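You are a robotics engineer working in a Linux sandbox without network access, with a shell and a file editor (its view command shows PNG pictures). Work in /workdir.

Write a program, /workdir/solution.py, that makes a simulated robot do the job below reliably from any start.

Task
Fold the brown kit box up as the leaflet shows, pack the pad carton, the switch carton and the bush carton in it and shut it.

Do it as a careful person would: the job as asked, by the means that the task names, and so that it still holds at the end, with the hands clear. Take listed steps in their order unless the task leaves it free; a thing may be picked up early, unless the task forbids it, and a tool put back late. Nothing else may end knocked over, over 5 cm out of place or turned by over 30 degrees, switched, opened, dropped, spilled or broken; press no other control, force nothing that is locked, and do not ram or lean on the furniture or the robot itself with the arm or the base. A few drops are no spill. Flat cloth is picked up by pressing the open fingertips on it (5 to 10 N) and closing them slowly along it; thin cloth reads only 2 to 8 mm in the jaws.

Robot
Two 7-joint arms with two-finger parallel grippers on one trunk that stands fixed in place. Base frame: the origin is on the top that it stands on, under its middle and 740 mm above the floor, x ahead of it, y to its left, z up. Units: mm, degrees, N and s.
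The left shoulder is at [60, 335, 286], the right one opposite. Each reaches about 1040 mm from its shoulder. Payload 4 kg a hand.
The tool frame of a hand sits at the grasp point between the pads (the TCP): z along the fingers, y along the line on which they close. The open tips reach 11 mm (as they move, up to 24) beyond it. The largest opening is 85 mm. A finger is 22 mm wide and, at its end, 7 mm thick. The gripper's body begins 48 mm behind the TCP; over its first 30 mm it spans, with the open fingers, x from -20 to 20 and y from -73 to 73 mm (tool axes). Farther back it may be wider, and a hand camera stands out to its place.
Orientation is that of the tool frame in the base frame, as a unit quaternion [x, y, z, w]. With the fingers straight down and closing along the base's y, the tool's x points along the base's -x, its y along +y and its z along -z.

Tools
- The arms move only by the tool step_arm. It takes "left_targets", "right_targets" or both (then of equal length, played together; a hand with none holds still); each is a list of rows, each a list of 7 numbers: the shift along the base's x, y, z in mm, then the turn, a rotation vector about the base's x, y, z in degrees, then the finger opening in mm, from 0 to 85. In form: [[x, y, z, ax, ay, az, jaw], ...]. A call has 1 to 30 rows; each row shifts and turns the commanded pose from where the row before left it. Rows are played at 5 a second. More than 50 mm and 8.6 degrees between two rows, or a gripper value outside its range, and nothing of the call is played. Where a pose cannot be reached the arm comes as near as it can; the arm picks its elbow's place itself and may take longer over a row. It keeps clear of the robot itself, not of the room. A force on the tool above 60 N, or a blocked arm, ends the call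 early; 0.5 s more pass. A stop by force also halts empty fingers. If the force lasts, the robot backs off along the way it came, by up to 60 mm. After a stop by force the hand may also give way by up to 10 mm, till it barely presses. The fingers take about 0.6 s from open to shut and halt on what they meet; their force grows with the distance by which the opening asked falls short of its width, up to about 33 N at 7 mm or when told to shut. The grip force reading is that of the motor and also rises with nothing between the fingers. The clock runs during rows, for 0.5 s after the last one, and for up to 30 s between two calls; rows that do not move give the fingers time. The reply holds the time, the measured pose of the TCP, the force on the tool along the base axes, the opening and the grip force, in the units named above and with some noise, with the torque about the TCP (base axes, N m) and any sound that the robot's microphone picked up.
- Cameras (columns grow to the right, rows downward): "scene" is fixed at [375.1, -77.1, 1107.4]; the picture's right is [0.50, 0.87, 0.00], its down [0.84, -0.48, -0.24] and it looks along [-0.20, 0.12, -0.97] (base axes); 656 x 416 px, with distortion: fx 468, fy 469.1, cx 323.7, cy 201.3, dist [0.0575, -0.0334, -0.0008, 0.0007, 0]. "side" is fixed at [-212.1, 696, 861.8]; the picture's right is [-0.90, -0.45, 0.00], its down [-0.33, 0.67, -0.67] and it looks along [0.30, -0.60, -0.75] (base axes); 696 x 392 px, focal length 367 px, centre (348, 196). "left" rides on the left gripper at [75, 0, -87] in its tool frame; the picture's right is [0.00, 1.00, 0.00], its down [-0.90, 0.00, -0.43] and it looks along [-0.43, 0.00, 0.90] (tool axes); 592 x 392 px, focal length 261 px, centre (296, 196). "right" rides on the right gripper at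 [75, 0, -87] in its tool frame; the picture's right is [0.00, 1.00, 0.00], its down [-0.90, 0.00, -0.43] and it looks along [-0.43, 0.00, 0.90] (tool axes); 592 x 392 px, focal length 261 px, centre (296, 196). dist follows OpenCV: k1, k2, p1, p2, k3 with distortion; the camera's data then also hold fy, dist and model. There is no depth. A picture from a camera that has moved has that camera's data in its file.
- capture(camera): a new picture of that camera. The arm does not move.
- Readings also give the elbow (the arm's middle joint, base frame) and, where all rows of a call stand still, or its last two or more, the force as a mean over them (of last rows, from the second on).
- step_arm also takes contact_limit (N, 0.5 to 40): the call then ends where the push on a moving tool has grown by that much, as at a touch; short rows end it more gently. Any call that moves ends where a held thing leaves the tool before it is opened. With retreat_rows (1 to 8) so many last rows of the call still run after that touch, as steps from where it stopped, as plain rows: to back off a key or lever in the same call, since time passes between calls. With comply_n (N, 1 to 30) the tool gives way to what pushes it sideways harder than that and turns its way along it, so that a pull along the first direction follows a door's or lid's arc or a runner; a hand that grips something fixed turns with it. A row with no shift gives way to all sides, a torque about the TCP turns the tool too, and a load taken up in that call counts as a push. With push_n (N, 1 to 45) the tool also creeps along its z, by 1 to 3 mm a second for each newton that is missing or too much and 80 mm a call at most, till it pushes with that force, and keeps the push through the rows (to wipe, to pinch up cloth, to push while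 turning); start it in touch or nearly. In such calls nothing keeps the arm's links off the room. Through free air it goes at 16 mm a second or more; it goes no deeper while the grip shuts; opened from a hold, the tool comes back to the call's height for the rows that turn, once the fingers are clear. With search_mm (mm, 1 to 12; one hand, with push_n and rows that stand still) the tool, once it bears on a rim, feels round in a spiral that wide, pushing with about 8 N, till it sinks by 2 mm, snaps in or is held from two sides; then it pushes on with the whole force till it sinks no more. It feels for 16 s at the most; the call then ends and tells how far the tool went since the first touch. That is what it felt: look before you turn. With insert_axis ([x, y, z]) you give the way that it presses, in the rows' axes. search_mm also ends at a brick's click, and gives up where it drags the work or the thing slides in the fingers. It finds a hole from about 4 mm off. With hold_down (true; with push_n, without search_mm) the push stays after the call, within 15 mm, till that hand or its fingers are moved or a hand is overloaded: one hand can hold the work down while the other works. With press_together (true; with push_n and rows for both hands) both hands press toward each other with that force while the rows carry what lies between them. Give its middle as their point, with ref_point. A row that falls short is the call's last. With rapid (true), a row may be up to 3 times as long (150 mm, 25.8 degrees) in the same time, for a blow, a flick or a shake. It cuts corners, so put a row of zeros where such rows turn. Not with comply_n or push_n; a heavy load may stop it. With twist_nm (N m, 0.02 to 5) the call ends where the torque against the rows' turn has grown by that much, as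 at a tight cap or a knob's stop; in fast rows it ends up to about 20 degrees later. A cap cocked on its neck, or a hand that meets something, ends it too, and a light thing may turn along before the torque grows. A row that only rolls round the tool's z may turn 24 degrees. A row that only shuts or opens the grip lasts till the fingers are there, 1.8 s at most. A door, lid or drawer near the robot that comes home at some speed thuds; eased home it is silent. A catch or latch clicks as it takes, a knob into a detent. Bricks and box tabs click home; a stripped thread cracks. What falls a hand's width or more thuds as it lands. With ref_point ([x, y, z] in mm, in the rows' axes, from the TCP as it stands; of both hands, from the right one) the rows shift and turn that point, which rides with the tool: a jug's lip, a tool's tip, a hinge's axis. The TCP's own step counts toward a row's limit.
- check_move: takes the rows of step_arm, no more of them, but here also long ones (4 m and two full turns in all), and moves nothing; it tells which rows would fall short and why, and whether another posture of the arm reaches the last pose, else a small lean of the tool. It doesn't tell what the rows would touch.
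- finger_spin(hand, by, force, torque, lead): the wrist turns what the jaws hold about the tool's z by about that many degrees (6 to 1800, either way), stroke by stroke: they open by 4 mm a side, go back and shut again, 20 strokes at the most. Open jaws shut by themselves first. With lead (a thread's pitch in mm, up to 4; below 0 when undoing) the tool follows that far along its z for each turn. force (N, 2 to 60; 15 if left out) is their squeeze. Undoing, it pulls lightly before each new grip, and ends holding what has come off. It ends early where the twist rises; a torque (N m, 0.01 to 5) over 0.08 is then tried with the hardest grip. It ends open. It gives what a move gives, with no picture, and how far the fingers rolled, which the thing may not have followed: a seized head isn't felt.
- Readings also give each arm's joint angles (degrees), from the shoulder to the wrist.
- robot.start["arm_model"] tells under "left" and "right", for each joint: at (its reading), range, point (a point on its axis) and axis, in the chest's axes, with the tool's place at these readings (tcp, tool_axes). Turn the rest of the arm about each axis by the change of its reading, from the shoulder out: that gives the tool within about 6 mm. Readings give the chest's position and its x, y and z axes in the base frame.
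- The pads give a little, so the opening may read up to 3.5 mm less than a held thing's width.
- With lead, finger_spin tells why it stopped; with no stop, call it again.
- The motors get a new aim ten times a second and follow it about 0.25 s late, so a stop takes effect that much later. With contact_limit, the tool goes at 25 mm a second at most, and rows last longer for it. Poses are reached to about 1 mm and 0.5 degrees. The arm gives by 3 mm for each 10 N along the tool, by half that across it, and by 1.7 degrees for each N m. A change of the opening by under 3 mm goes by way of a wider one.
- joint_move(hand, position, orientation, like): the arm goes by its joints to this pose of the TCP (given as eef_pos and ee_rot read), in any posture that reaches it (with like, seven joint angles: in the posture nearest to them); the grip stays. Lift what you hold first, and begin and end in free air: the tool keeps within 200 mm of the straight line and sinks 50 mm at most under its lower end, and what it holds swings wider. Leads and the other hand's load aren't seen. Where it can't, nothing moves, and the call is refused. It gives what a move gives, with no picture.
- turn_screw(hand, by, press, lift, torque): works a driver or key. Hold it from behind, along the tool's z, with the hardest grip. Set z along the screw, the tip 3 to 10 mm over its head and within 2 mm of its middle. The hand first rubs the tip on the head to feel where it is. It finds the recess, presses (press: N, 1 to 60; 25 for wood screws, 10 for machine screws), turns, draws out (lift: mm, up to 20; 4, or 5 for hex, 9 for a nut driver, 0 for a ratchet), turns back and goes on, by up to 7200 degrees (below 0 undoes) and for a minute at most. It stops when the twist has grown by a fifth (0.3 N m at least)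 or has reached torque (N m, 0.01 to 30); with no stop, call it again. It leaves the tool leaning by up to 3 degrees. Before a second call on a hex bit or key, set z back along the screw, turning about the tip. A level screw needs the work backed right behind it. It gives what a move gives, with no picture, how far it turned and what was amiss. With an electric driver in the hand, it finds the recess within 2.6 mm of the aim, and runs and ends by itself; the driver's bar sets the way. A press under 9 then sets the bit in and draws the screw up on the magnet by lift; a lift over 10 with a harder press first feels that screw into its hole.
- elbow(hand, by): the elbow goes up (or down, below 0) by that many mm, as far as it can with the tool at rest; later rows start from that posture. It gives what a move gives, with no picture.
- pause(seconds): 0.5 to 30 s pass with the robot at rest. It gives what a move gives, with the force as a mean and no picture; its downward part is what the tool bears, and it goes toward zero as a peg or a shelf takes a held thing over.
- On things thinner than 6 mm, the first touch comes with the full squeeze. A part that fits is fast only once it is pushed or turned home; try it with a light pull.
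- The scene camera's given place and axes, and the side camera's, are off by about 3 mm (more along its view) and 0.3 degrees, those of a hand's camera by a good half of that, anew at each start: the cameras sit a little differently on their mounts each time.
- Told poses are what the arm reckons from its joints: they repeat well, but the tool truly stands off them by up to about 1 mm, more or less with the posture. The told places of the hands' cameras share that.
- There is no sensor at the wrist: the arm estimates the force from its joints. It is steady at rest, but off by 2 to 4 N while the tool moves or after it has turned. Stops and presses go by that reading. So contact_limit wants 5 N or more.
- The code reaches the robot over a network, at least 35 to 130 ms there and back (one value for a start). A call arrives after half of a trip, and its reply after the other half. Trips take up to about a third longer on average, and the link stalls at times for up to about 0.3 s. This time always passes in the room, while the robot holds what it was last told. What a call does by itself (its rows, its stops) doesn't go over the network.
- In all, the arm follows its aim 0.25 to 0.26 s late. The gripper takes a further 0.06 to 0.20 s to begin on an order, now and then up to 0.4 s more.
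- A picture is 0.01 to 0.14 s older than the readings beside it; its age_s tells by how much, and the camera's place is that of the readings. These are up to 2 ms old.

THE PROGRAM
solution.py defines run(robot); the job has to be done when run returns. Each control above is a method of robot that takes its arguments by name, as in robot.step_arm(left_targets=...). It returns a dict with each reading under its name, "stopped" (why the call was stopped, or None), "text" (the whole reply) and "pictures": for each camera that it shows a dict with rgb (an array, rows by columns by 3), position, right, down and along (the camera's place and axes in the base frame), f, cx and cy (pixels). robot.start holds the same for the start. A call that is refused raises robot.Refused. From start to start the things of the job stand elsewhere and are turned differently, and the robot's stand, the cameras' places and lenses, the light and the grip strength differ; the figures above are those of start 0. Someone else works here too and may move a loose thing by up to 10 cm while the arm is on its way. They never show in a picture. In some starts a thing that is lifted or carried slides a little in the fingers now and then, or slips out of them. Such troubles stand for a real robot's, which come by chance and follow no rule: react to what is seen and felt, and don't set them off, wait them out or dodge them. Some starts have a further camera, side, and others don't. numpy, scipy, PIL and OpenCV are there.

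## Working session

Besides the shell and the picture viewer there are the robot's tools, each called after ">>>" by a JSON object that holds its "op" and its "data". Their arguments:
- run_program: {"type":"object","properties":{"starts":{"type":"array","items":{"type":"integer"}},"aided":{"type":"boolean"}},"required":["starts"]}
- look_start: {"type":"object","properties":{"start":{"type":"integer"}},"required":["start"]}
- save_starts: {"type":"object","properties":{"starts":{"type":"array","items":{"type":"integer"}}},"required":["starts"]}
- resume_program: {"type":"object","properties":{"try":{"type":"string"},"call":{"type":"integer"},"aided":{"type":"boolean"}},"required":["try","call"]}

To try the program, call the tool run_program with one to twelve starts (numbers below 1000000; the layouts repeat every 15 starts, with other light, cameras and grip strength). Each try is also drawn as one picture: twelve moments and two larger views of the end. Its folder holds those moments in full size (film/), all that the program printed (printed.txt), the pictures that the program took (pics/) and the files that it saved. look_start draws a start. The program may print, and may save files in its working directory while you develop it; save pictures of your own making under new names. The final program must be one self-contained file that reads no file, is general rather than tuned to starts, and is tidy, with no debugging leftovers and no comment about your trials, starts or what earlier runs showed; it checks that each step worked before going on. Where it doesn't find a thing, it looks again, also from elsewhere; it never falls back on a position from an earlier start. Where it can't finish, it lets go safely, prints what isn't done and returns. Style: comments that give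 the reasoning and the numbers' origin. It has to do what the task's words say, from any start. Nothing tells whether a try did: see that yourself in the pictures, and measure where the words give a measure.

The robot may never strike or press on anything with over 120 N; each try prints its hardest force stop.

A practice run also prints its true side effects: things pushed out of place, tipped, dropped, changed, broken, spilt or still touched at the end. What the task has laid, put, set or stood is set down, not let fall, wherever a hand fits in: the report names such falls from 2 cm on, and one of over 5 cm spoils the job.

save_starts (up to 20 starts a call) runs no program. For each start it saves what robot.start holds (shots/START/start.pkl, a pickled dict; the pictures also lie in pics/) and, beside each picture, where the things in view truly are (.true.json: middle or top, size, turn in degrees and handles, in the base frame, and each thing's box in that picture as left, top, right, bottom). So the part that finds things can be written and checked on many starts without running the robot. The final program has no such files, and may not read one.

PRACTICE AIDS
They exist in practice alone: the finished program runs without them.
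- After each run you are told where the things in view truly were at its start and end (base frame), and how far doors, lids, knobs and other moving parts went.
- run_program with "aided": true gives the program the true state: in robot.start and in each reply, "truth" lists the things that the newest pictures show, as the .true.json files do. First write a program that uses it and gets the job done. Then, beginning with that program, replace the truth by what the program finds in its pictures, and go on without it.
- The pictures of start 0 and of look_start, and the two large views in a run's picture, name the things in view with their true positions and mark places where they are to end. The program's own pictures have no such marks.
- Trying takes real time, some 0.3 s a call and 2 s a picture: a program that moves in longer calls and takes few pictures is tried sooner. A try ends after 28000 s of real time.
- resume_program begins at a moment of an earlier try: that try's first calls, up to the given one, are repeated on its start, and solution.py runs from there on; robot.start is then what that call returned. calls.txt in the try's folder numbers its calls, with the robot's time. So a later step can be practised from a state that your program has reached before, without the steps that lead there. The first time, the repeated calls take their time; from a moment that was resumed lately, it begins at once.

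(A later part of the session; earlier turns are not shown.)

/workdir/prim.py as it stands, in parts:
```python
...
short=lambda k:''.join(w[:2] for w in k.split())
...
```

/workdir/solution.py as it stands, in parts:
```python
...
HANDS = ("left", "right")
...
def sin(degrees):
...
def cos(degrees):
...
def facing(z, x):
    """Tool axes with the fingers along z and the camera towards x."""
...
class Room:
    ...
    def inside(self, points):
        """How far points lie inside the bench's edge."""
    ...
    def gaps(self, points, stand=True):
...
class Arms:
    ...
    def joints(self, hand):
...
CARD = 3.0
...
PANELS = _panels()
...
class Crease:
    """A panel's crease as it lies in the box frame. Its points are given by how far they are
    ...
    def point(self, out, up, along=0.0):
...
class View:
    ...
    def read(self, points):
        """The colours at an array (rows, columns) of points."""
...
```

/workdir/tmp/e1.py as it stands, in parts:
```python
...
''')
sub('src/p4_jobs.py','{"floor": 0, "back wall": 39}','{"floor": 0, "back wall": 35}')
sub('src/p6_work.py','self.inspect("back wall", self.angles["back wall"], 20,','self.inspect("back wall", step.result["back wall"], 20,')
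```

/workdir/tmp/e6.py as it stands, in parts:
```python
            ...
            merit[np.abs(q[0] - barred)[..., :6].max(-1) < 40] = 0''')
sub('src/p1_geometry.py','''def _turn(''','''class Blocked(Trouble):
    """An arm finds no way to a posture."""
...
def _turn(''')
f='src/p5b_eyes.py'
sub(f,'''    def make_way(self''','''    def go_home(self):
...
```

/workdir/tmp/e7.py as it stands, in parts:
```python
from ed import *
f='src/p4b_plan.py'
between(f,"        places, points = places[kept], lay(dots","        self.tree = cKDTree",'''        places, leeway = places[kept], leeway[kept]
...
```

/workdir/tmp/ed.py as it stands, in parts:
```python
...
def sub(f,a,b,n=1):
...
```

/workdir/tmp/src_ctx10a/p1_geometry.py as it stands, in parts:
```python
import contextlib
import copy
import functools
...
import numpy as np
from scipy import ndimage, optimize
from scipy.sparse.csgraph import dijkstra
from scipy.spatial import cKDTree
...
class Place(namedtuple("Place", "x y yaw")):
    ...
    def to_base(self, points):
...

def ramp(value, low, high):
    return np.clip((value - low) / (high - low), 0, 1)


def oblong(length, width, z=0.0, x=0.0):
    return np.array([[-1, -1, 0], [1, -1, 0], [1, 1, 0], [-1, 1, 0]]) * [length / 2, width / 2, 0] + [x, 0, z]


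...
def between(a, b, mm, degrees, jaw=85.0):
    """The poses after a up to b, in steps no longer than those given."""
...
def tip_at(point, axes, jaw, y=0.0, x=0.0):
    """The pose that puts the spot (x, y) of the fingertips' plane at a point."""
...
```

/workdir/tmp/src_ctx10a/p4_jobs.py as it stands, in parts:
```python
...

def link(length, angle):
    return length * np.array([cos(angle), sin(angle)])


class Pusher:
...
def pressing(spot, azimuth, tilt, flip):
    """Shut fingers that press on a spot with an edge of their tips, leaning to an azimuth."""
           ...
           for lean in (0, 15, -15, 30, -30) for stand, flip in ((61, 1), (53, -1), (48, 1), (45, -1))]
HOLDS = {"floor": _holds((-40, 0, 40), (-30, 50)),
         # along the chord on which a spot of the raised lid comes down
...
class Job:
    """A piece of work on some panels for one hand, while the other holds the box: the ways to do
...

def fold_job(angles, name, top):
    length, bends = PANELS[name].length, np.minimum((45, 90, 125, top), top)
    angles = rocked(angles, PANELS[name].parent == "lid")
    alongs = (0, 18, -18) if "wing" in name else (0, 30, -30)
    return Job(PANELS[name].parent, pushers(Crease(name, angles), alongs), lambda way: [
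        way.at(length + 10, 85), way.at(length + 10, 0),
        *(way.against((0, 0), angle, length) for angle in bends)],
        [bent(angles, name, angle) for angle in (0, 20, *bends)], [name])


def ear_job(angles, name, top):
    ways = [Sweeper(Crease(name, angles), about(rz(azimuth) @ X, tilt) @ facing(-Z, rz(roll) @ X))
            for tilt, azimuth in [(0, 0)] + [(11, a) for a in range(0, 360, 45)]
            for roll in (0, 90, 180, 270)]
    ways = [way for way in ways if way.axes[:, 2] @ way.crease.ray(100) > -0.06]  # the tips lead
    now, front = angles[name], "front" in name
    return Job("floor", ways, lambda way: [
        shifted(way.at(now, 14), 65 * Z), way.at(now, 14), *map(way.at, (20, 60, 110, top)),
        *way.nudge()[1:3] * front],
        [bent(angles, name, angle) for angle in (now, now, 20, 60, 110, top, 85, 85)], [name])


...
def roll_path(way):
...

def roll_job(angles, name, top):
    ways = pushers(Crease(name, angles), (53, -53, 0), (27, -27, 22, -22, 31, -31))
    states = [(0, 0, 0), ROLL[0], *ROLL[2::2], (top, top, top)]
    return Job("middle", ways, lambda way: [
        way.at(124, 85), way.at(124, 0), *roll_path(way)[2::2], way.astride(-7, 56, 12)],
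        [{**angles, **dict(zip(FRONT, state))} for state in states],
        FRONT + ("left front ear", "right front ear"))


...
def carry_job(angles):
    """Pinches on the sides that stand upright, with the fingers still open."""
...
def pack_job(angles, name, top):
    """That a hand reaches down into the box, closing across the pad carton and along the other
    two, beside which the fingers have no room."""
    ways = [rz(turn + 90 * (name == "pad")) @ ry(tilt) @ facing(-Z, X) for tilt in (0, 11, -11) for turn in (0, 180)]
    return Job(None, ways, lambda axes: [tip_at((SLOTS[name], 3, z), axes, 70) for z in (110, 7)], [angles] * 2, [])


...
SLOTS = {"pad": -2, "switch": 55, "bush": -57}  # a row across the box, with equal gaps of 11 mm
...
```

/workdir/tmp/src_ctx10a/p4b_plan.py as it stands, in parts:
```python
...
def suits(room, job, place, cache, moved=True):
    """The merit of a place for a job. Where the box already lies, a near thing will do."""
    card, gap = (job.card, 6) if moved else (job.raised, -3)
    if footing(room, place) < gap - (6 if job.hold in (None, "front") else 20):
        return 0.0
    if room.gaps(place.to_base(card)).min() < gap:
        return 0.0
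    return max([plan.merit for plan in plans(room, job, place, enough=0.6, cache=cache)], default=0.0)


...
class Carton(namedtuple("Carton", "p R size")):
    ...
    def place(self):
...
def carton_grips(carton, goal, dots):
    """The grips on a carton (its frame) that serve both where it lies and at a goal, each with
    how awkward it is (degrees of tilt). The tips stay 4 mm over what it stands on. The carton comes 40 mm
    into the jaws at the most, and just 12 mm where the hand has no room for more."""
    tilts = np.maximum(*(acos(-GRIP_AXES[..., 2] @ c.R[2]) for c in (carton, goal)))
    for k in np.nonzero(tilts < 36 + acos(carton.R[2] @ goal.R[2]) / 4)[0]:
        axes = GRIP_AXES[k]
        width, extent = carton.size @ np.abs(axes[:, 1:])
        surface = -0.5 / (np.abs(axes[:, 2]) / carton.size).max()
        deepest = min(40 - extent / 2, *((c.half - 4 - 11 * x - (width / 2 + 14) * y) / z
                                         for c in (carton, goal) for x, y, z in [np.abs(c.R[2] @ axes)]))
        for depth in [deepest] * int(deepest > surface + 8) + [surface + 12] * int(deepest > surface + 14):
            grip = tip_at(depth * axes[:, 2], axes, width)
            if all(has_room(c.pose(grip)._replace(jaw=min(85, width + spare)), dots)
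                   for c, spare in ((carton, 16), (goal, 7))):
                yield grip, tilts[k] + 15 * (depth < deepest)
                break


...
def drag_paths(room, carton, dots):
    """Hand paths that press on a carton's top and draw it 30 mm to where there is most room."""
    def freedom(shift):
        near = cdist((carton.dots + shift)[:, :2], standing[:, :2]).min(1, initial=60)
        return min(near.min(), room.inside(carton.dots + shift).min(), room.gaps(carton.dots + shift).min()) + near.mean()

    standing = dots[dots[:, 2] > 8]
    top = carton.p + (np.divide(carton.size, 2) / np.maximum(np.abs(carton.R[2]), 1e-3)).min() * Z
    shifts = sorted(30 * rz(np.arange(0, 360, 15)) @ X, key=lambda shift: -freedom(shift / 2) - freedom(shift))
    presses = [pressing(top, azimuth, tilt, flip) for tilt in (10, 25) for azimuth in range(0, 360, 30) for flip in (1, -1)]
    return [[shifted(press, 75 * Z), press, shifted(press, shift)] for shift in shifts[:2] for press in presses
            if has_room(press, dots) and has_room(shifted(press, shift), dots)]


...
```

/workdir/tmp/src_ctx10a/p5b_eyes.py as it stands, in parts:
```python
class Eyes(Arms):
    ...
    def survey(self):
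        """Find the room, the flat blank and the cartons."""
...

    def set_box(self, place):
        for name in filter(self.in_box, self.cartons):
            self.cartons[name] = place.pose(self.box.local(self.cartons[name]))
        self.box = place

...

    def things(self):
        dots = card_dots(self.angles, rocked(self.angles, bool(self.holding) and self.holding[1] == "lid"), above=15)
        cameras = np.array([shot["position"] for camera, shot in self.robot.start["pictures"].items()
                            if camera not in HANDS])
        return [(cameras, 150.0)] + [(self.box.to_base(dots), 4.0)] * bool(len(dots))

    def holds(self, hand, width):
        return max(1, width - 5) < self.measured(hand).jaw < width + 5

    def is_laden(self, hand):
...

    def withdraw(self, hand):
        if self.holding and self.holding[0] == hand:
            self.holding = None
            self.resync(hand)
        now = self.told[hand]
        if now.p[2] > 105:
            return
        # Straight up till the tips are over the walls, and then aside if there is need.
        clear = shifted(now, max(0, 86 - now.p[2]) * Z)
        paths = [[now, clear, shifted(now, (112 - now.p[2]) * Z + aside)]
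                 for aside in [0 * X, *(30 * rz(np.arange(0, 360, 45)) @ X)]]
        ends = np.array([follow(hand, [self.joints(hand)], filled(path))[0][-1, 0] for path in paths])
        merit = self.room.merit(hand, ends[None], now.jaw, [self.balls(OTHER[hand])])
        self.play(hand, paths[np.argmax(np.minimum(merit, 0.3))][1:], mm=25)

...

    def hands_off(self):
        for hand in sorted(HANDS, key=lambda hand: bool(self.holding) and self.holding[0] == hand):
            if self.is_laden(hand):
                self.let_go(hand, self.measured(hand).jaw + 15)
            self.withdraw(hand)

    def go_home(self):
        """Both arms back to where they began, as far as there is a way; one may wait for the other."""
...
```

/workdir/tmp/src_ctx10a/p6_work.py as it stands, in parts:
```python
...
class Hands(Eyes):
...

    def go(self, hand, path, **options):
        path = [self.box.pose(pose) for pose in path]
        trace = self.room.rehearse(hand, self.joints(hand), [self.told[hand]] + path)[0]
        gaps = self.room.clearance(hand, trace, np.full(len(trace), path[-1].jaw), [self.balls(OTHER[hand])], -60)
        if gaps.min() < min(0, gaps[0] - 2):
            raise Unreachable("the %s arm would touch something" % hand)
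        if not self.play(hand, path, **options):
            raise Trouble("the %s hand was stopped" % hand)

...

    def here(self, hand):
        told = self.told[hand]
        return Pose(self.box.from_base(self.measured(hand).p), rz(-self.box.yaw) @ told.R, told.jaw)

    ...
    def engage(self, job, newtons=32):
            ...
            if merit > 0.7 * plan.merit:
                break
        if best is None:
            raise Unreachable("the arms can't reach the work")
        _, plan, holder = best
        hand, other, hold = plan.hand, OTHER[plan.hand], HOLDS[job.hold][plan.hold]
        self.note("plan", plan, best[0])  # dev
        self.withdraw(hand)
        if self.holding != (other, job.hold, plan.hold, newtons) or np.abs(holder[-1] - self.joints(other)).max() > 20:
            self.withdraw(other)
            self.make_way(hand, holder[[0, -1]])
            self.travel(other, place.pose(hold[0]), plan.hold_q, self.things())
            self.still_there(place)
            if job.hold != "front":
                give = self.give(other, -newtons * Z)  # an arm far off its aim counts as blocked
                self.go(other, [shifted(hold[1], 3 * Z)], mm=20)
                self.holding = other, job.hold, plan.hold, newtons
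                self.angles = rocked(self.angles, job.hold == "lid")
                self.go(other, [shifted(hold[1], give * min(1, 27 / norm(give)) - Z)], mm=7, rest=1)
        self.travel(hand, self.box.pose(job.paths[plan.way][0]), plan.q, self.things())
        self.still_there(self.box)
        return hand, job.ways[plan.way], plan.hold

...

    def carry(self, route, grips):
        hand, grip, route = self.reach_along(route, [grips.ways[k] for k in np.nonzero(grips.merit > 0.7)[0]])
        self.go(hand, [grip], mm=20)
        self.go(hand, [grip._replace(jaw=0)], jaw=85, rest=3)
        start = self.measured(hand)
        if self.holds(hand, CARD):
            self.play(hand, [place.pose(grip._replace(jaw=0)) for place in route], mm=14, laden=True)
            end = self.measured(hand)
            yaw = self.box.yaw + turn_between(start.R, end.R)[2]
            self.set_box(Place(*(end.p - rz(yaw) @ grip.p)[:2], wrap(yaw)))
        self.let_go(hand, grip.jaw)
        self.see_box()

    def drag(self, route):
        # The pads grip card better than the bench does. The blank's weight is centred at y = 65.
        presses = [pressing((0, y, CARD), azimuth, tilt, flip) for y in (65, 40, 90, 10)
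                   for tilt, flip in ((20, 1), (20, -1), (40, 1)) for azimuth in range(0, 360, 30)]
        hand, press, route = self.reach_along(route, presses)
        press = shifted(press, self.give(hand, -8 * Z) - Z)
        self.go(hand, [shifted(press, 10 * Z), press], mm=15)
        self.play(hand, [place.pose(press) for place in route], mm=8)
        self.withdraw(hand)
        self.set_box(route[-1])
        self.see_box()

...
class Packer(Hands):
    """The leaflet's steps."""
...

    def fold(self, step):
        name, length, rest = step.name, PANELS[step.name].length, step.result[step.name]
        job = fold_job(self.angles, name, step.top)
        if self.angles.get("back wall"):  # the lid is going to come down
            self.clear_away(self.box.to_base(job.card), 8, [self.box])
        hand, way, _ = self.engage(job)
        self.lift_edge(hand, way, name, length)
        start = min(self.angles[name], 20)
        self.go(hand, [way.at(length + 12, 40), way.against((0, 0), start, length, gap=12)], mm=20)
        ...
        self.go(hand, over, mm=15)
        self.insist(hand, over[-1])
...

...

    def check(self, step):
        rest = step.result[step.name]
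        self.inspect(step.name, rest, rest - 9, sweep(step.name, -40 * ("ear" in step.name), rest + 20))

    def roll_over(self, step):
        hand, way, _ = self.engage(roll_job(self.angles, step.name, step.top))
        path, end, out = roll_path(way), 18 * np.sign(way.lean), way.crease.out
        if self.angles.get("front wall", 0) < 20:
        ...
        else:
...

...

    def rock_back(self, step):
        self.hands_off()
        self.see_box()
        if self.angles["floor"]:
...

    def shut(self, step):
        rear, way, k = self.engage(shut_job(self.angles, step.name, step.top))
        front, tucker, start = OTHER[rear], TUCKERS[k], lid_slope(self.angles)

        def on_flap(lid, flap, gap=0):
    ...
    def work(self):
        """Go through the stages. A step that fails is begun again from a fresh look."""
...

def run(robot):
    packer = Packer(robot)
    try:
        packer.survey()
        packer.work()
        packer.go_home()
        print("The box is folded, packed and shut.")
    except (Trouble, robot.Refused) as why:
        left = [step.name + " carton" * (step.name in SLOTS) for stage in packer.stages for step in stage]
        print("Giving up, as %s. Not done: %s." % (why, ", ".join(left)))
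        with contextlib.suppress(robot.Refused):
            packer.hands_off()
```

```bash
cd /workdir; cat src/p5_sight.py
```

```text
# ---------------------------------------------------------------- seeing

def robot_balls(reply):
    """Closely set balls over the whole robot, to blank it out of the pictures."""
    rods = [(a, b, r, r) for a, b, r in STAND]
    links = [(0, 4), (4, 8), (8, 13), (13, 10), (10, 9), (14, 14), (15, 15), (16, 17),
             (18, 20), (20, 22), (22, 9), (20, 9), (19, 21), (21, 23), (23, 9), (21, 9)]
    for hand in HANDS:
        balls = arm_balls(hand, reply[hand + "_joint angles"], np.clip(reply[hand + "_width"], 0, 85))
        rods += [(balls[i], balls[j], RADII[i] + 2, RADII[j] + 2) for i, j in links]
        rods += [(tip, tip + 7 * unit(balls[9] - balls[10]), 14, 14) for tip in balls[TIPS]]
    return np.vstack([np.linspace([*a, ra], [*b, rb], int(2 * norm(np.subtract(b, a)) / ra) + 2)
                      for a, b, ra, rb in rods])


class View:
    """A picture as logarithms of lightness, warmth (red over blue) and greenness, whose steps
    across an edge depend neither on the light nor on the camera's colour cast. What the robot
    hides is blank (NaN)."""

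    def __init__(self, camera, picture, robot):
        self.camera, self.position = camera, np.array(picture["position"], float)
        self.axes = np.array([picture[key] for key in ("right", "down", "along")], float)
        self.given, self.cast = (self.position, self.axes), np.zeros(3, np.float32)
        self.focal = picture["f"], picture.get("fy") or picture["f"]
        self.centre = picture["cx"], picture["cy"]
        self.dist = picture.get("dist")
        rgb = cv2.GaussianBlur(np.asarray(picture["rgb"], np.float32), (0, 0), 0.6)
        r, g, b = np.log(rgb + 8).transpose(2, 0, 1)
        self.colours = np.dstack([(r + 2 * g + b) / 4, r - b, 2 * g - r - b])
        height, width = r.shape
        rows, columns = np.mgrid[1:height:4, 1:width:4]
        rays = unit(np.dstack([(columns - self.centre[0]) / self.focal[0],
                               (rows - self.centre[1]) / self.focal[1], np.ones(rows.shape)]) @ self.axes)
        middles = robot[:, :3] - self.position
        grazing = norm(middles) ** 2 - robot[:, 3] ** 2
        hidden = (rays @ middles[grazing > 0].T > np.sqrt(grazing[grazing > 0])).any(-1)
        self.colours[cv2.resize(hidden.astype(np.float32), (width, height)) > 0.3] = np.nan

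    def correct(self, error, cast):
        """Allow for the camera's shift (mm) and turn (degrees) on its mount, in its own axes."""
        position, axes = self.given
        self.position, self.axes, self.cast = position + error[:3] @ axes, about(error[3:], -1) @ axes, cast
        return self

    def pixels(self, points):
        x, y, z = np.moveaxis(((points - self.position) @ self.axes.T).astype(np.float32), -1, 0)
        depth = np.maximum(z, 1e-3)
        x, y = x / depth, y / depth
        if self.dist is not None:
            k1, k2, p1, p2, k3 = map(float, self.dist)
            x, y = np.clip(x, -3, 3), np.clip(y, -3, 3)
            r2 = np.minimum(x * x + y * y, 1.8)  # the series holds inside the picture only
            k = 1 + r2 * (k1 + r2 * (k2 + r2 * k3)) + 2 * p1 * y + 2 * p2 * x
            x, y = x * k + p2 * r2, y * k + p1 * r2
        return np.stack([self.focal[0] * x + self.centre[0], self.focal[1] * y + self.centre[1]], -1)

    def past(self, outlines, point):
        """A copy in which those of some flat outlines are blank that stand before a point."""
        view = copy.copy(self)
        hidden = np.zeros(self.colours.shape[:2], np.uint8)
        for outline in outlines:
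            sides = np.subtract([self.position, point], outline[0]) @ np.cross(*np.diff(outline[:3], axis=0))
            if sides.prod() < 0 and ((outline - self.position) @ self.axes[2]).min() > 10:
                cv2.fillPoly(hidden, [self.pixels(outline).round().astype(np.int32)], 1)
        view.colours = np.where(cv2.dilate(hidden, None, iterations=2)[..., None], np.float32("nan"), self.colours)
        return view

    def read(self, points):
        """The colours at an array (rows, columns) of points."""
        return cv2.remap(self.colours, self.pixels(points).astype(np.float32), None, cv2.INTER_LINEAR,
                         borderValue=(np.nan,) * 3) - self.cast


# Things are found by their edges. A Sighting holds points of a thing's edges (in its own frame)
# that a view should show, the directions that lead across them out of the thing, and a test that
# scores the colours inside against those outside from 0 to 1.
Sighting = namedtuple("Sighting", "view points across test")
LIGHT, WARM, GREEN = (np.s_[..., k] for k in range(3))


# The colours as read from pictures (warmth, greenness): bench 0.05, 0.05; card 0.5, 0.1; the
# room's floor 0.35, 0.1; pad carton -0.1, 0.8; bush carton 1.2, 0.9; the cartons' stripe -0.7.
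def warmer(inner, outer):
    return ramp(inner[WARM] - outer[WARM], 0.03, 0.33) * ramp(inner[GREEN], 0.45, 0.3)


def greyer(inner, outer):
    redder = (outer[WARM] - outer[GREEN]) - (inner[WARM] - inner[GREEN])
    return ramp(redder + (inner - outer)[LIGHT] / 6, 0.03, 0.2) * ramp(np.abs(inner[WARM] - 0.05), 0.3, 0.15)


def unlike(inner, outer):
    return ramp(norm(inner - outer), 0.04, 0.3)


def cut_edge(inner, outer):
    return unlike(inner, outer) * ramp(inner[WARM], 0.12, 0.3)


def overhang(inner, outer):
    """Beyond the bench lies the room's floor, which has nearly the card's colour."""
    return np.maximum(warmer(inner, outer), cut_edge(inner, outer))


def marks(sighting, places, width):
    """Each edge point's score (NaN if unseen) with the thing at each of some places. The colours
    are read so many mm to either side, or 1.3 pixels if that is more."""
    view, points, across, test = sighting
    places = np.atleast_2d(places)
    turn, shift = np.swapaxes(rz(places[:, 2]), 1, 2), (places * [1, 1, 0])[:, None]
    points, across = points @ turn + shift, across @ turn
    across *= np.maximum(width, 1.3 * norm(points - view.position) / view.focal[0])[..., None]
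    return test(view.read(points - across), view.read(points + across))


def total(sightings, places, width):
    return sum(np.concatenate([np.nansum(marks(sighting, part, width) - 0.15, 1)
                               for part in np.array_split(places, len(places) // 4000 + 1)])
               for sighting in sightings if len(sighting.points)) + np.zeros(len(places))


def settle(sightings, place, first, last, lever):
    """Climb to the best place nearby, in steps that halve from first to last (mm)."""
    around = np.array(list(itertools.product((0, -1, 1), repeat=3))) * [1, 1, np.degrees(1 / lever)]
    place, step = np.array(place, float), first
    while step >= last:
        for _ in range(6):
            k = np.argmax(total(sightings, place + step * around, 1.5 * step))
            place += step * around[k]
            if k == 0:
                break
        step /= 2
    return Place(place[0], place[1], wrap(place[2]))


def search(sightings, places, step, last, lever):
    """The best of the few best in a grid of places, once each has been settled."""
    score, found = total(sightings, places, 0.7 * step), []
    for _ in range(5):
        best = places[np.argmax(score)]
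        found.append(settle(sightings, best, step / 2, last, lever))
        score[(norm((places - best)[:, :2]) < 2.5 * step) & (np.abs(wrap(places - best)[:, 2]) < 20)] = -1e9
    return found[np.argmax(total(sightings, np.array(found), 1.5 * last))]


def quality(sightings, place, width):
    """How many of the edge points are in sight, and their mean score."""
    score = np.concatenate([[]] + [marks(s, place, width)[0] for s in sightings if len(s.points)])
    score = score[~np.isnan(score)]
    return len(score), score.mean() if len(score) else 0.0


def is_seen(sightings, place, width=3):
    """Things score 0.5 and more where they are, and chance edges up to 0.25."""
    count, mean = quality(sightings, place, width)
    return count >= 16 and mean > 0.25 + 1.4 / np.sqrt(count)


def rim(corners, step):
    """Points round a level, anticlockwise outline, with the outward direction at each."""
    corners = np.asarray(corners, float)
    found = [(a + (b - a) * (k + 0.5) / n, np.cross(unit(b - a), Z))
             for a, b in zip(corners, np.roll(corners, -1, 0))
             for n in [int(norm(b - a) / step + 0.5)] for k in range(n)]
    return tuple(np.array(column) for column in zip(*found))


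def within_reach(step, yaws):
    places = grid(np.arange(-900, 901, step), np.arange(-900, 901, step), yaws)
    return places[norm(places[:, :2]) < 900]


def find_bench(views, leaflet):
    """The bench's top, with y to its back. The camera post stands on it, and so does the
    leaflet, which faces the front."""
    places = within_reach(40, leaflet.yaw + np.arange(-42, 43, 3))
    for spot in (np.zeros(3), leaflet.to_base(100 * Y)):
        local = np.einsum("nji,nj->ni", rz(places[:, 2]), spot - places * [1, 1, 0])
        places = places[(2 * np.abs(local[:, :2]) < BENCH).all(1)]
    sightings = [Sighting(view, *rim(oblong(*BENCH), 40), greyer) for view in views]
    place = search(sightings, places, 40, 4, 500)
    return place if is_seen(sightings, place, 15) else None


def find_leaflet(views):
    """The leaflet, by its brown drawings. Its board is 420 by 300 mm and leans back by 28
    degrees; its frame lies under the middle of its lower edge, with y to the back."""
    drawings = [(x, y, 42, 29) for x in (-152, -50, 50, 150) for y in (141, 227)]
    drawings += [(-150, 50, 42, 32), (-24, 50, 52, 36), (129, 47, 42, 38)]
    board = rx(62).T
    ring = np.array([rz(a) @ X for a in range(0, 360, 60)])
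    points = np.vstack([[x, y, 0] + ring * [a, b, 0] for x, y, a, b in drawings]) @ board
    sightings = [Sighting(view, points, np.tile(ring @ board, (len(drawings), 1)), warmer) for view in views]
    place = search(sightings, within_reach(30, np.arange(0, 360, 9)), 30, 7, 150)
    return place if is_seen(sightings, place, 15) else None


def _free(name, points):
    """Which points of a panel's rim lie on a cut edge rather than on a crease."""
    creased = [name] + [other for other, panel in PANELS.items() if panel.parent == name]
    return np.all([np.abs((points - PANELS[other].pivot) @ PANELS[other].out) > 2 for other in creased], 0)


RIMS = {name: (points, out, _free(name, points)) for name, panel in PANELS.items()
        for points, out in [rim(panel.outline, 5)]}


def card_depth(eye, rays, posed):
    """How far each ray goes till it meets the card."""
    depth = np.full(len(rays), np.inf)
    for name, (turn, shift) in posed.items():
        start, way, outline = (eye - shift) @ turn, rays @ turn, PANELS[name].outline
        t = (CARD / 2 - start[2]) / (way[:, 2] + 1e-12)
        out = unit(np.cross(np.roll(outline, -1, 0) - outline, Z))
        inside = ((start + t[:, None] * way) @ out.T < (outline * out).sum(1) + 1).all(1)
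        depth = np.where(inside & (t > 0), np.minimum(depth, t), depth)
    return depth


def box_sightings(view, room, place, angles, names=PANELS):
    """What a view should show of some panels: their outline against the bench and beyond it,
    and their cut edges in front of other card."""
    eye, posed = place.from_base(view.position), frames(angles)
    points, out, face, free = (np.concatenate(column) for column in zip(*(
        (points @ turn.T + shift, out @ turn.T, 0 * out + turn[:, 2], free)
        for (points, out, free), (turn, shift) in ((RIMS[name], posed[name]) for name in names))))
    rays = unit(points - eye)
    across = unit(np.cross(np.cross(face, out), rays))
    across *= np.sign((across * out).sum(1))[:, None]
    seen = card_depth(eye, rays, posed) > norm(points - eye) - 6
    points = points + CARD / 2 * np.sign((across * face).sum(1))[:, None] * face
    bare = np.isinf(card_depth(eye, unit(points + 4 * across - eye), posed))
    x, y, _ = (points - rays * (points[:, 2:] - CARD) / np.minimum(rays[:, 2:], -1e-3)).T
    free = free & ~bare & ~((np.abs(np.abs(x) - 53) < 22) & (np.abs(y + 80) < 6))  # a slot would mislead
    off = room.inside(place.to_base(np.c_[x, y, 0 * x])) < 0
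    return [Sighting(view, points[seen & part], across[seen & part], test)
            for part, test in ((bare & ~off, warmer), (bare & off, overhang), (free, cut_edge))]


def thinned(sightings, every):
    return [s._replace(points=s.points[::every], across=s.across[::every]) for s in sightings]


def find_blank(views, room):
    sightings = thinned([box_sightings(view, room, room.bench, {})[0] for view in views], 5)
    place = search(sightings, room.places(30, np.arange(0, 360, 6)), 30, 1.5, 200)
    return place if is_seen(sightings, place, 6) else None


def family(name):
    return [name] + [kin for child, panel in PANELS.items() if panel.parent == name for kin in family(child)]


def firm_panels(angles, doubtful=()):
    """The panels that tell where the box is: those that are flat or stand square."""
    loose = [name for name in PANELS if angles.get(name) and ("ear" in name or abs(angles[name] - 90) > 8)]
    return [name for name in PANELS if not any(name in family(other) for other in [*loose, *doubtful])]


def track(sightings, place, step, lever):
    """Where a thing now is that lay at a place: close by, unless it fits well, and far better,
    within the 100 mm by which someone may have moved it."""
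    near = settle(sightings, place, step / 3, step / 25, lever)
    shifts, turns = np.arange(-130, 131, step), np.degrees(step / lever) * np.arange(-6, 7)
    far = search(thinned(sightings, lever // 50 + 1), place + grid(shifts, shifts, turns), step, step / 17, lever)
    scores = total(sightings, np.array([near, far]), step / 5)
    better = scores[1] > 1.2 * max(scores[0], 0) + lever / 8
    return far if better and is_seen(sightings, far) else near


def sweep(name, low, high):
    return [{name: angle} for angle in range(low, high, 2)]


def crease_scores(views, room, place, angles, states):
    """How well the pictures agree with each of some states of a few creases: the panels' edges
    speak for a state, bare bench where card should be against it. Near cameras count most."""
    def covered(inner, outer):
        return 0.15 - ramp(np.abs(inner[WARM] - 0.05), 0.22, 0.1)

    names = sorted({kin for name in states[0] for kin in family(name)
                    if kin in states[0] or not ("ear" in kin and angles.get(kin))})
    scores = np.zeros(len(states))
    for k, state in enumerate(states):
        posed = frames({**angles, **state})
        faces = np.vstack([(0.7 * DOTS[name][::2] + 0.3 * DOTS[name].mean(0)) @ posed[name][0].T + posed[name][1]
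                           for name in names])
        for view in views:
            sightings = box_sightings(view, room, place, {**angles, **state}, names)
            sightings.append(Sighting(view, faces, 0 * faces, covered))
            weight = min(1, 300 / norm(view.position - place.to_base(faces.mean(0))))
            scores[k] += weight * total(sightings, np.array([place]), 1.2)[0]
    return scores


def edge_equations(sighting, place, pixels):
    """Measure how far the card's outline lies from where it is expected, within so many pixels.
    Returns those offsets, their uncertainty (a pixel and 1 mm, as neighbours share their errors)
    and how they change with the box's place and with the camera's error."""
    view = sighting.view
    points, across = place.to_base(sighting.points), sighting.across @ rz(place.yaw).T
    pixel = np.abs((points - view.position) @ view.axes[2]) / view.focal[0]
    steps = np.arange(-pixels - 1.5, pixels + 1.6, 0.5)[:, None] * pixel
    colours = view.read(points + steps[..., None] * across)
    drop = np.nan_to_num((colours[:-6] - colours[6:])[WARM] * warmer(colours[:-6], colours[6:]))
    weight = np.maximum(drop - 0.6 * drop.max(0), 0) + 1e-9
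    offset = (weight * steps[3:-3]).sum(0) / weight.sum(0)
    clear = (drop.max(0) > 0.12) & ~np.isnan(colours).any((0, 2))
    turns = [np.radians(np.cross(points - pivot, across)) for pivot in (place.to_base(0 * Z), view.position)]
    slopes = np.hstack([across[:, :2], turns[0][:, 2:], -across @ view.axes.T, -turns[1] @ view.axes.T])
    return offset[clear], 1 + pixel[clear], slopes[clear]


class Cameras:
    """How the cameras truly sit, and their colour casts. Their errors are learnt, as in a Kalman filter, from the way
    in which they disagree about the box; that brings 3 to 10 mm down to about 1."""

    def __init__(self, cameras):
        self.part = {camera: np.arange(3, 9) + 6 * k for k, camera in enumerate(cameras)}
        moving = np.array([camera in HANDS for camera in cameras])
        given = np.repeat([3.0, 0.3], 3)  # from the robot's description; 60 % of it on a hand
        self.spread = np.diag(np.r_[0, 0, 0, np.kron(np.where(moving, 0.6, 1.2), given)] ** 2)
        # The box may have been nudged since the last look, and an arm's error varies with its posture.
        self.drift = np.diag(np.r_[6, 6, 2, np.kron(np.where(moving, 0.08, 0.01), given)] ** 2)
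        self.state = np.zeros(len(self.drift))
        self.casts = {camera: np.zeros(3, np.float32) for camera in cameras}

    def correct(self, view):
        return view.correct(self.state[self.part[view.camera]], self.casts[view.camera])

    def balance(self, views, bare):
        """Learn the casts from some points of bare bench."""
        for camera, cast in self.casts.items():
            colours = np.vstack([view.read(bare[None])[0] + view.cast for view in views if view.camera == camera])
            if np.isfinite(colours[LIGHT]).sum() > 30:
                cast[1:] = np.nanmedian(colours, 0)[1:] - 0.05

    def fit(self, sightings, place):
        """The box's exact place, given a rough one."""
        self.state[:3] = place
        before, trust = self.state.copy(), np.linalg.inv(self.spread + self.drift)
        for pixels in (8, 6, 4, 3, 3):
            normal, pull = trust.copy(), trust @ (before - self.state)
            for sighting in sightings:
                view = self.correct(sighting.view)
                if sighting.test is not cut_edge and len(sighting.points):
                    offset, sigma, slopes = edge_equations(sighting, Place(*self.state[:3]), pixels)
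                    weighted = slopes.T / (sigma ** 2 + (5 * offset / pixels) ** 2)  # strays count less
                    part = np.r_[:3, self.part[view.camera]]
                    normal[np.ix_(part, part)] += weighted @ slopes
                    pull[part] += weighted @ offset
            self.state += np.linalg.solve(normal, pull)
        self.spread = np.linalg.inv(normal)
        return Place(*self.state[:3])


# The cartons' sizes, and how well a colour matches each. All have a blue stripe at one end.
Looks = namedtuple("Looks", "size colour")
CARTONS = {
    "pad": Looks((78, 56, 19), lambda c: ramp(c[GREEN] - np.maximum(c[WARM], 0), 0.15, 0.45)),
    "switch": Looks((70, 36, 26), lambda c: ramp(np.abs(c[WARM] - 0.05) + np.abs(c[GREEN]), 0.45, 0.3)),
    "bush": Looks((58, 32, 20), lambda c: ramp(np.minimum(c[WARM] - 0.3, c[GREEN]), 0.25, 0.5))}


def carton_edge(name, inner, outer):
    step = 0.7 * unlike(inner, outer) + 0.3 * ramp(norm(inner - outer), 0.3, 0.9)
    if name == "switch":  # as grey as the bench, but lighter
        step = ramp((inner - outer)[LIGHT] + np.abs(inner - outer)[WARM], 0.04, 0.3)
    return CARTONS[name].colour(inner) * step


def carton_sightings(views, name, z):
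    """The edges of a flat carton's top. The stripe takes 0.29 of the carton's height from its length."""
    def striped(inner, outer):
        return plain(inner, outer) * ramp((inner - outer)[WARM], 0.05, 0.3) * ramp(outer[WARM], 0.05, -0.25)

    (length, width, height), plain = CARTONS[name].size, functools.partial(carton_edge, name)
    stripe = 0.29 * height
    points, across = rim(oblong(length - stripe, width, z + height, stripe / 2), 9)
    return [Sighting(view, points[part], across[part], test) for view in views
            for part, test in ((..., plain), (across[:, 0] < -0.5, striped))]


def either_way(sightings, place):
    """A carton's place, with its stripe at the end where that shows best."""
    both = [settle(sightings, place._replace(yaw=place.yaw + turn), 3, 0.3, 35) for turn in (0, 180)]
    return both[np.argmax(total(sightings, np.array(both), 2))]


def find_flat(views, name, places):
    """The place of a carton that lies flat at one of some places. None if it isn't seen."""
    sightings = carton_sightings(views, name, 0)
    place = either_way(sightings, search(sightings, places, 10, 1, 35))
    return place if is_seen(sightings, place) else None


# Points on a cube's twelve edges, each with the edge's direction and the two faces that meet there.
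EDGES = np.array([((a + b) / 2 + along * ((k + 0.5) / count - 0.5), along, a, b)
                  for along, count in ((X, 6), (Y, 4), (Z, 2)) for k in range(count)
                  for a in np.outer((1, -1), np.roll(along, 1)) for b in np.outer((1, -1), np.roll(along, 2))])


def fallen_marks(view, name, middles, axes, width):
    """The scores along the edges of a carton that lies any way up, for any number of its poses:
    its outline should stand out, and its inner edges should have its colour on both sides."""
    def own(c):
        return np.maximum(CARTONS[name].colour(c), blue(c))

    def blue(c):
        return ramp(c[WARM], -0.15, -0.45) * ramp(c[GREEN], 0.4, 0.2)

    points = EDGES[:, 0] * CARTONS[name].size
    rays = points - np.einsum("nji,nj->ni", axes, view.position - middles)[:, None]
    faces = (np.einsum("nki,kfi->nkf", rays, EDGES[:, 2:]) < 0).sum(2)
    across = unit(np.cross(EDGES[:, 1], rays))
    across *= (np.sign((across * points).sum(2)) * np.maximum(width, 1.3 * norm(rays) / view.focal[0]))[..., None]
    inner, outer = (view.read((points + way * across) @ np.swapaxes(axes, 1, 2) + middles[:, None]) for way in (-1, 1))
    outline = np.maximum(carton_edge(name, inner, outer), blue(inner)) * (1 - blue(outer)) * (1 - 0.4 * own(outer))
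    ridge = own(inner) * own(outer) * (0.15 + 0.5 * unlike(inner, outer))
    return np.choose(faces, [np.nan, outline, ridge])


def fallen_quality(views, name, carton):
    """The mean score of a carton's edges in the view that shows them best."""
    return max(np.nansum(fallen_marks(view, name, carton.p[None], carton.R[None], 3)) / 36 for view in views)


def find_fallen(views, name, near, panels):
    """A carton that has fallen near a point and may lie any way up, or None. Spots that show its
    colour are tried with many turns; the best few hundred climb on, and ever fewer are kept."""
    def score(width):
        on_a_face = 4 * ramp(acos(np.abs(axes[:, 2]).max(1)), 15, 2)  # that is the likelier
        return on_a_face + sum(min(1, 300 / norm(view.position - near)) * np.concatenate([
            np.nansum(fallen_marks(view, name, middles[k:k + 3000], axes[k:k + 3000], width) - 0.2, 1)
            for k in range(0, len(axes), 3000)]) for view in views)

    chance, ring = np.random.default_rng(0), rz(np.arange(0, 360, 30)) @ X
    spots, heights = near * [1, 1, 0] + grid(*[np.arange(-160, 161, 8)] * 2, [0]), np.arange(12, 100, 14)
    blobs = [total([Sighting(view, 28 * ring + z * Z, ring, functools.partial(carton_edge, name)) for view in views],
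                   spots, 20) for z in heights]
    middles = np.vstack([spots + z * Z for z in heights])[np.argsort(-np.ravel(blobs))[:100]].repeat(180, 0)
    axes = Rotation.from_quat(chance.normal(size=(len(middles), 4))).as_matrix()
    views = [view.past(panels, middles[0]) for view in views]
    kept = np.argsort(-score(8))[:240]
    for step in np.geomspace(6, 0.7, 18):
        moves = chance.normal(0, step / 2, (len(kept), 3000 // len(kept), 6))
        moves[:, 0] = 0
        middles = (middles[kept, None] + moves[..., :3]).reshape(-1, 3)
        axes = Rotation.from_rotvec(moves.reshape(-1, 6)[:, 3:] / 22).as_matrix() @ axes[kept].repeat(len(moves[0]), 0)
        middles[:, 2] = np.maximum(middles[:, 2], np.abs(axes[:, 2]) @ CARTONS[name].size / 2)
        scores = score(0.7 + step).reshape(len(kept), -1)
        kept = (scores.argmax(1) + scores.shape[1] * np.arange(len(kept)))[np.argsort(-scores.max(1))]
        kept = kept[:int(0.8 * len(kept))]
    carton = Carton(middles[kept[0]], axes[kept[0]], CARTONS[name].size)
    return carton if fallen_quality(views, name, carton) > 0.35 else None
```

```bash
cd /workdir; sed -n 276,296p src/p6_work.py; ./final; awk 'length>118{print FILENAME":"NR": "length}' solution.py; python3 - <<'E'
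import ast,re,collections
s=open('/workdir/solution.py').read(); t=ast.parse(s)
names=collections.Counter(re.findall(r'[A-Za-z_]\w*',re.sub(r'#.*','',s)))
for n in ast.walk(t):
    if isinstance(n,(ast.FunctionDef,ast.ClassDef)) and names[n.name]<2: print('unused',n.name)
    if isinstance(n,ast.FunctionDef):
        st={x.id for x in ast.walk(n) if isinstance(x,ast.Name) and isinstance(x.ctx,ast.Store)}|{a.arg for a in n.args.args}
        ld={x.id for x in ast.walk(n) if isinstance(x,ast.Name) and isinstance(x.ctx,ast.Load)}
        if st-ld-{'_','self'}: print(n.name,st-ld-{'_','self'})
for n in t.body:
    if isinstance(n,ast.Assign):
        for x in ast.walk(n.targets[0]):
            if isinstance(x,ast.Name) and names[x.id]<2: print('unused',x.id)
    if isinstance(n,(ast.Import,ast.ImportFrom)):
        for a in n.names:
            if names[a.asname or a.name]<2: print('unused import',a.name)
E
grep -n -i -E "start [0-9]|trial|layout|tried|run [0-9]|earlier run" solution.py; cat ed.py
```

```text
        self.see_carton(name) if seen.flat else self.find_fallen(name, goal.p)

    def deliver(self, hand, way, end, box=None):
        """Take a held carton along a way and down till it stands. True if that is at the end pose,
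        which may have been planned inside the box at some place."""
        low = [shifted(end, 32 * Z)] if box else []  # no pause high up, but just over the other cartons
        if not self.play(hand, way + low, mm=25, degrees=8, laden=True):
            return False
        if box and self.spot_box():  # only now is it seen from close by
            if shift_between(box, self.box) > 25:
                return False
            end = end._replace(p=self.box.to_base(box.from_base(end.p)))
        for limit in (6, 8):  # the force reading's own swings can end a first go
            above = self.told[hand].p[2] - end.p[2]
            if above > 7 and self.is_laden(hand):
                self.play(hand, [shifted(end, above * Z), shifted(end, -3 * Z)], laden=True, contact_limit=limit)
        self.note("put", hand, self.measured(hand).p[2] - end.p[2])  # dev
        # It may have slid down in the fingers; in the box it may also stand on another carton.
        return self.is_laden(hand) and self.measured(hand).p[2] < end.p[2] + (16 if box else 25)


2467 solution.py
solution.py:877: 120
solution.py:1195: 122
solution.py:1200: 124
solution.py:1640: 119
solution.py:1672: 119
solution.py:1983: 119
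rock_job {'top'}
pack_job {'top'}
covered {'outer'}
roll_over {'out'}
unused import ndimage
unused import optimize
1053:    A sample of the bench is tried, the denser the nearer, and then the best ones' neighbours."""
1066:    tried, effort = {}, []
1069:        tried[Place(*routes.places[k])] = worth(Place(*routes.places[k]))
1073:        for best in sorted(tried, key=tried.get)[-2:]:
1076:                tried[place] = tried[place] if place in tried else worth(place)
1077:    if not np.isfinite(max(tried.values())):
1079:    return max(tried, key=tried.get)
1653:    colour are tried with many turns; the best few hundred climb on, and ever fewer are kept."""
import sys
def sub(f,a,b,n=1):
    f='/workdir/'+f; s=open(f).read(); assert s.count(a)>=1,('missing',a[:60]); assert n==0 or s.count(a)==n,('count',s.count(a),a[:60]); open(f,'w').write(s.replace(a,b))
def between(f,a,b,new):
    f='/workdir/'+f; s=open(f).read(); i=s.index(a); j=s.index(b,i) if b else len(s); open(f,'w').write(s[:i]+new+s[j:])
```

```bash
cd /workdir; cat > tmp/ed10.py <<'E'
from ed import *
f='src/p1_geometry.py'
sub(f,'import contextlib\n','''"""Folds the kit box as its leaflet shows, packs the three cartons in it and shuts it.

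The box is kept as a model of panels and creases, which is fitted to the cameras' pictures before
and after every step. One hand holds the box down while the other bends a crease so far past its
angle that the card springs back to it. Which arm does what, and how the hands lean, is worked out
from a model of the arms and the room; where no way is found, the box is slid to a better place.
A step that fails, or finds a thing moved or dropped, is begun again from a fresh look.

Units are mm, degrees, N and s.
"""
import contextlib
''')
sub(f,'from scipy import ndimage, optimize\n','')
sub(f,'''def ramp(value, low, high):
''','''def ramp(value, low, high):
    """0 at low, 1 at high, and no more or less beyond them."""
''')
sub(f,'''def oblong(length, width, z=0.0, x=0.0):
''','''def oblong(length, width, z=0.0, x=0.0):
    """The corners of a level rectangle, anticlockwise."""
''')
f='src/p4_jobs.py'
sub(f,'''    return Job(None, ways, lambda axes: [tip_at((SLOTS[name], 3, z), axes, 70) for z in (110, 7)], [angles] * 2, [])''',
'''    return Job(None, ways, lambda axes: [tip_at((SLOTS[name], 3, z), axes, 70) for z in (110, 7)],
               [angles] * 2, [])''')
sub(f,'''def link(length, angle):
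''','''def link(length, angle):
    """A panel's span (out, up) as seen along its crease. The lengths used with it are those of
    PANELS: walls 53, wall top 7, inner wall 51, lid 163, and back wall with lid 216 mm."""
''')
sub(f,'''HOLDS = {"floor"''','''# The holding hand's paths, each from free air to its place.
HOLDS = {"floor"''')
sub(f,'''def fold_job(angles, name, top):
''','''def fold_job(angles, name, top):
    """A panel is pushed up from its free edge and over to the angle top; its parent is held."""
''')
sub(f,'''def ear_job(angles, name, top):
''','''def ear_job(angles, name, top):
    """With more than 11 degrees of tilt, the fingers' links would bear on the side's top edge."""
''')
sub(f,'''def roll_job(angles, name, top):
''','''def roll_job(angles, name, top):
    """The fingers push at a tab (53 mm off the middle) or between the two. They lean by about 27
    degrees, so that once they are opened one is inside the wall and the other on top of it."""
''')
f='src/p4b_plan.py'
sub(f,'''        near = cdist((carton.dots + shift)[:, :2], standing[:, :2]).min(1, initial=60)
        return min(near.min(), room.inside(carton.dots + shift).min(), room.gaps(carton.dots + shift).min()) + near.mean()''',
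'''        moved = carton.dots + shift
        near = cdist(moved[:, :2], standing[:, :2]).min(1, initial=60)
        return min(near.min(), room.inside(moved).min(), room.gaps(moved).min()) + near.mean()''')
sub(f,'''    presses = [pressing(top, azimuth, tilt, flip) for tilt in (10, 25) for azimuth in range(0, 360, 30) for flip in (1, -1)]''',
'''    presses = [pressing(top, azimuth, tilt, flip)
               for tilt in (10, 25) for azimuth in range(0, 360, 30) for flip in (1, -1)]''')
sub(f,'''    if room.gaps(place.to_base(card)).min() < gap:
        return 0.0
''','''    if job.hold == "front" and room.inside(place.to_base(PANELS["floor"].outline)).min() < gap:
        return 0.0  # the shut box is left wholly on the bench
    if room.gaps(place.to_base(card)).min() < gap:
        return 0.0
''')
sub(f,'''    how awkward it is (degrees of tilt). The tips stay 4 mm over what it stands on. The carton comes 40 mm
    into the jaws at the most, and just 12 mm where the hand has no room for more."""''',
'''    how awkward it is (degrees of tilt). The tips stay 4 mm over what it stands on. The carton
    comes 40 mm into the jaws at the most, and just 12 mm where the hand has no room for more."""''')
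f='src/p5_sight.py'
sub(f,'''    """How the cameras truly sit, and their colour casts. Their errors are learnt, as in a Kalman filter, from the way
    in which they disagree about the box; that brings 3 to 10 mm down to about 1."""''',
'''    """How the cameras truly sit, and their colour casts. Their errors are learnt, as in a Kalman
    filter, from the way in which they disagree about the box; that brings 3 to 10 mm down to 1."""''')
sub(f,'''    inner, outer = (view.read((points + way * across) @ np.swapaxes(axes, 1, 2) + middles[:, None]) for way in (-1, 1))''',
'''    inner, outer = (view.read((points + way * across) @ np.swapaxes(axes, 1, 2) + middles[:, None])
                    for way in (-1, 1))''')
sub(f,'''        axes = Rotation.from_rotvec(moves.reshape(-1, 6)[:, 3:] / 22).as_matrix() @ axes[kept].repeat(len(moves[0]), 0)''',
'''        turns = Rotation.from_rotvec(moves.reshape(-1, 6)[:, 3:] / 22).as_matrix()  # edges lie some 22 mm out
        axes = turns @ axes[kept].repeat(len(moves[0]), 0)''')
f='src/p5b_eyes.py'
sub(f,'''    def things(self):
''','''    def things(self):
        """Balls round the raised card and the fixed cameras, for the arms to keep clear of."""
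''')
sub(f,'''    def holds(self, hand, width):
''','''    def holds(self, hand, width):
        """The opening may read up to 3.5 mm less than a held thing's width."""
''')
sub(f,'''    def withdraw(self, hand):
''','''    def withdraw(self, hand):
        """Bring a hand up into free air; the walls are 56 mm high and the tips 24 mm long."""
''')
sub(f,'''    def hands_off(self):
''','''    def hands_off(self):
        """Let go and rise with both hands, the holding one last."""
''')
sub(f,'''    def set_box(self, place):
''','''    def set_box(self, place):
        """The cartons in the box go along with it."""
''')
f='src/p6_work.py'
sub(f,'''        if self.holding != (other, job.hold, plan.hold, newtons) or np.abs(holder[-1] - self.joints(other)).max() > 20:''',
'''        holding = other, job.hold, plan.hold, newtons
        if self.holding != holding or np.abs(holder[-1] - self.joints(other)).max() > 20:''')
sub(f,'''                self.holding = other, job.hold, plan.hold, newtons
''','''                self.holding = holding
''')
sub(f,'path, end, out = roll_path(way), 18 * np.sign(way.lean), way.crease.out','path, end = roll_path(way), 18 * np.sign(way.lean)')
sub(f,'''    def go(self, hand, path, **options):
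''','''    def go(self, hand, path, **options):
        """Play a path, once the model shows that the arm stays clear of everything along it."""
''')
sub(f,'''    def here(self, hand):
''','''    def here(self, hand):
        """A hand's pose, with the TCP where it is measured rather than where it was told to go."""
''')
sub(f,'''    def carry(self, route, grips):
''','''    def carry(self, route, grips):
        """Slide the box along a route, gripped by a side."""
''')
sub(f,'''        # The pads grip card better than the bench does. The blank's weight is centred at y = 65.
''','''        """Slide the flat blank along a route under shut fingers, which grip card better than the
        bench does. They press with 8 N near y = 65, where its weight is centred."""
''')
sub(f,'''    def fold(self, step):
''','''    def fold(self, step):
        """Crease a side, a wing or the flap, and follow it back so that it doesn't snap."""
''')
sub(f,'''    def check(self, step):
''','''    def check(self, step):
        """The later steps cope with a crease that is up to 9 degrees short."""
''')
sub(f,'''    def roll_over(self, step):
''','''    def roll_over(self, step):
        """Raise the front wall and roll its inner half over the ears."""
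''')
sub(f,'''    def rock_back(self, step):
''','''    def rock_back(self, step):
        """Stand the box on its floor again, unless it has come down by itself."""
''')
sub(f,'''    def shut(self, step):
''','''    def shut(self, step):
        """The rear hand swings the lid over and then opens: one finger stays on the lid, the other
        backs the back wall. The front hand tucks the flap in while the lid is pressed home."""
''')
between(f,'def run(robot):',None,'''def run(robot):
    packer = Packer(robot)
    try:
        packer.survey()
        packer.work()
        packer.go_home()
        print("The box is folded, packed and shut.")
    except Exception as why:  # whatever the fault, the hands have to let go
        left = dict.fromkeys(step.name + " carton" * (step.job is pack_job)
                             for stage in packer.stages for step in stage if step.job is not rock_job)
        print("Giving up: %s. Not done: %s." % (why, ", ".join(left) or "the arms' way home"))
        with contextlib.suppress(robot.Refused):
            packer.hands_off()
''')
E
PYTHONPATH=. python3 tmp/ed10.py && ./final && awk 'length>118{print FILENAME":"NR": "length}' solution.py; grep -n "ndimage\|optimize" prim.py mock.py e.py | head; ./mm 9 12
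```

```text
2509 solution.py
solution.py:895: 120
9 L9 . M264,153,-8 ..... M141,-119,300  pad switch bush...........[701s cpu138]350 calls 235 MB
12 L12 . M256,175,-4 ..... M151,107,234  bush...........li 0.3[719s cpu147]358 calls 243 MB
```

```bash
cd /workdir; sed -n 893,896p solution.py
```

```text
    """Pinches on the sides that stand upright, with the fingers still open."""
    grips = [tip_at(crease.point(0, 26 + abs(lean) / 4, along),
                    facing(-cos(lean) * crease.up - sin(lean) * crease.axis, flip * crease.axis), CARD)._replace(jaw=30)
             for lean in (0, 12, -12, 24, -24) for along in (0, 35, -35) for flip in (1, -1)
```

```bash
cd /workdir; cat > tmp/ed11.py <<'E'
from ed import *
sub('src/p4_jobs.py','''    grips = [tip_at(crease.point(0, 26 + abs(lean) / 4, along),
                    facing(-cos(lean) * crease.up - sin(lean) * crease.axis, flip * crease.axis), CARD)._replace(jaw=30)
             for lean in (0, 12, -12, 24, -24) for along in (0, 35, -35) for flip in (1, -1)
             for side in HANDS if angles.get(side + " side", 0) > 75
             for crease in [Crease(side + " side", angles)]]''','''    grips = [tip_at(crease.point(0, 26 + abs(lean) / 4, along), axes, CARD)._replace(jaw=30)
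             for lean in (0, 12, -12, 24, -24) for along in (0, 35, -35) for flip in (1, -1)
             for crease in [Crease(s + " side", angles) for s in HANDS if angles.get(s + " side", 0) > 75]
             for axes in [facing(-cos(lean) * crease.up - sin(lean) * crease.axis, flip * crease.axis)]]''')
E
PYTHONPATH=. python3 tmp/ed11.py && ./final && python3 -c "
import solution as s
j=s.carry_job({'left side':89,'right side':89}); print(len(j.ways), s.carry_job({}))"; rm -rf tmp/src_ctx10a; cp -r src tmp/src_ctx10a; df -h /workdir | tail -1
```

```text
2508 solution.py
60 []
/dev/vda        252G   10G   72G  13% /
```

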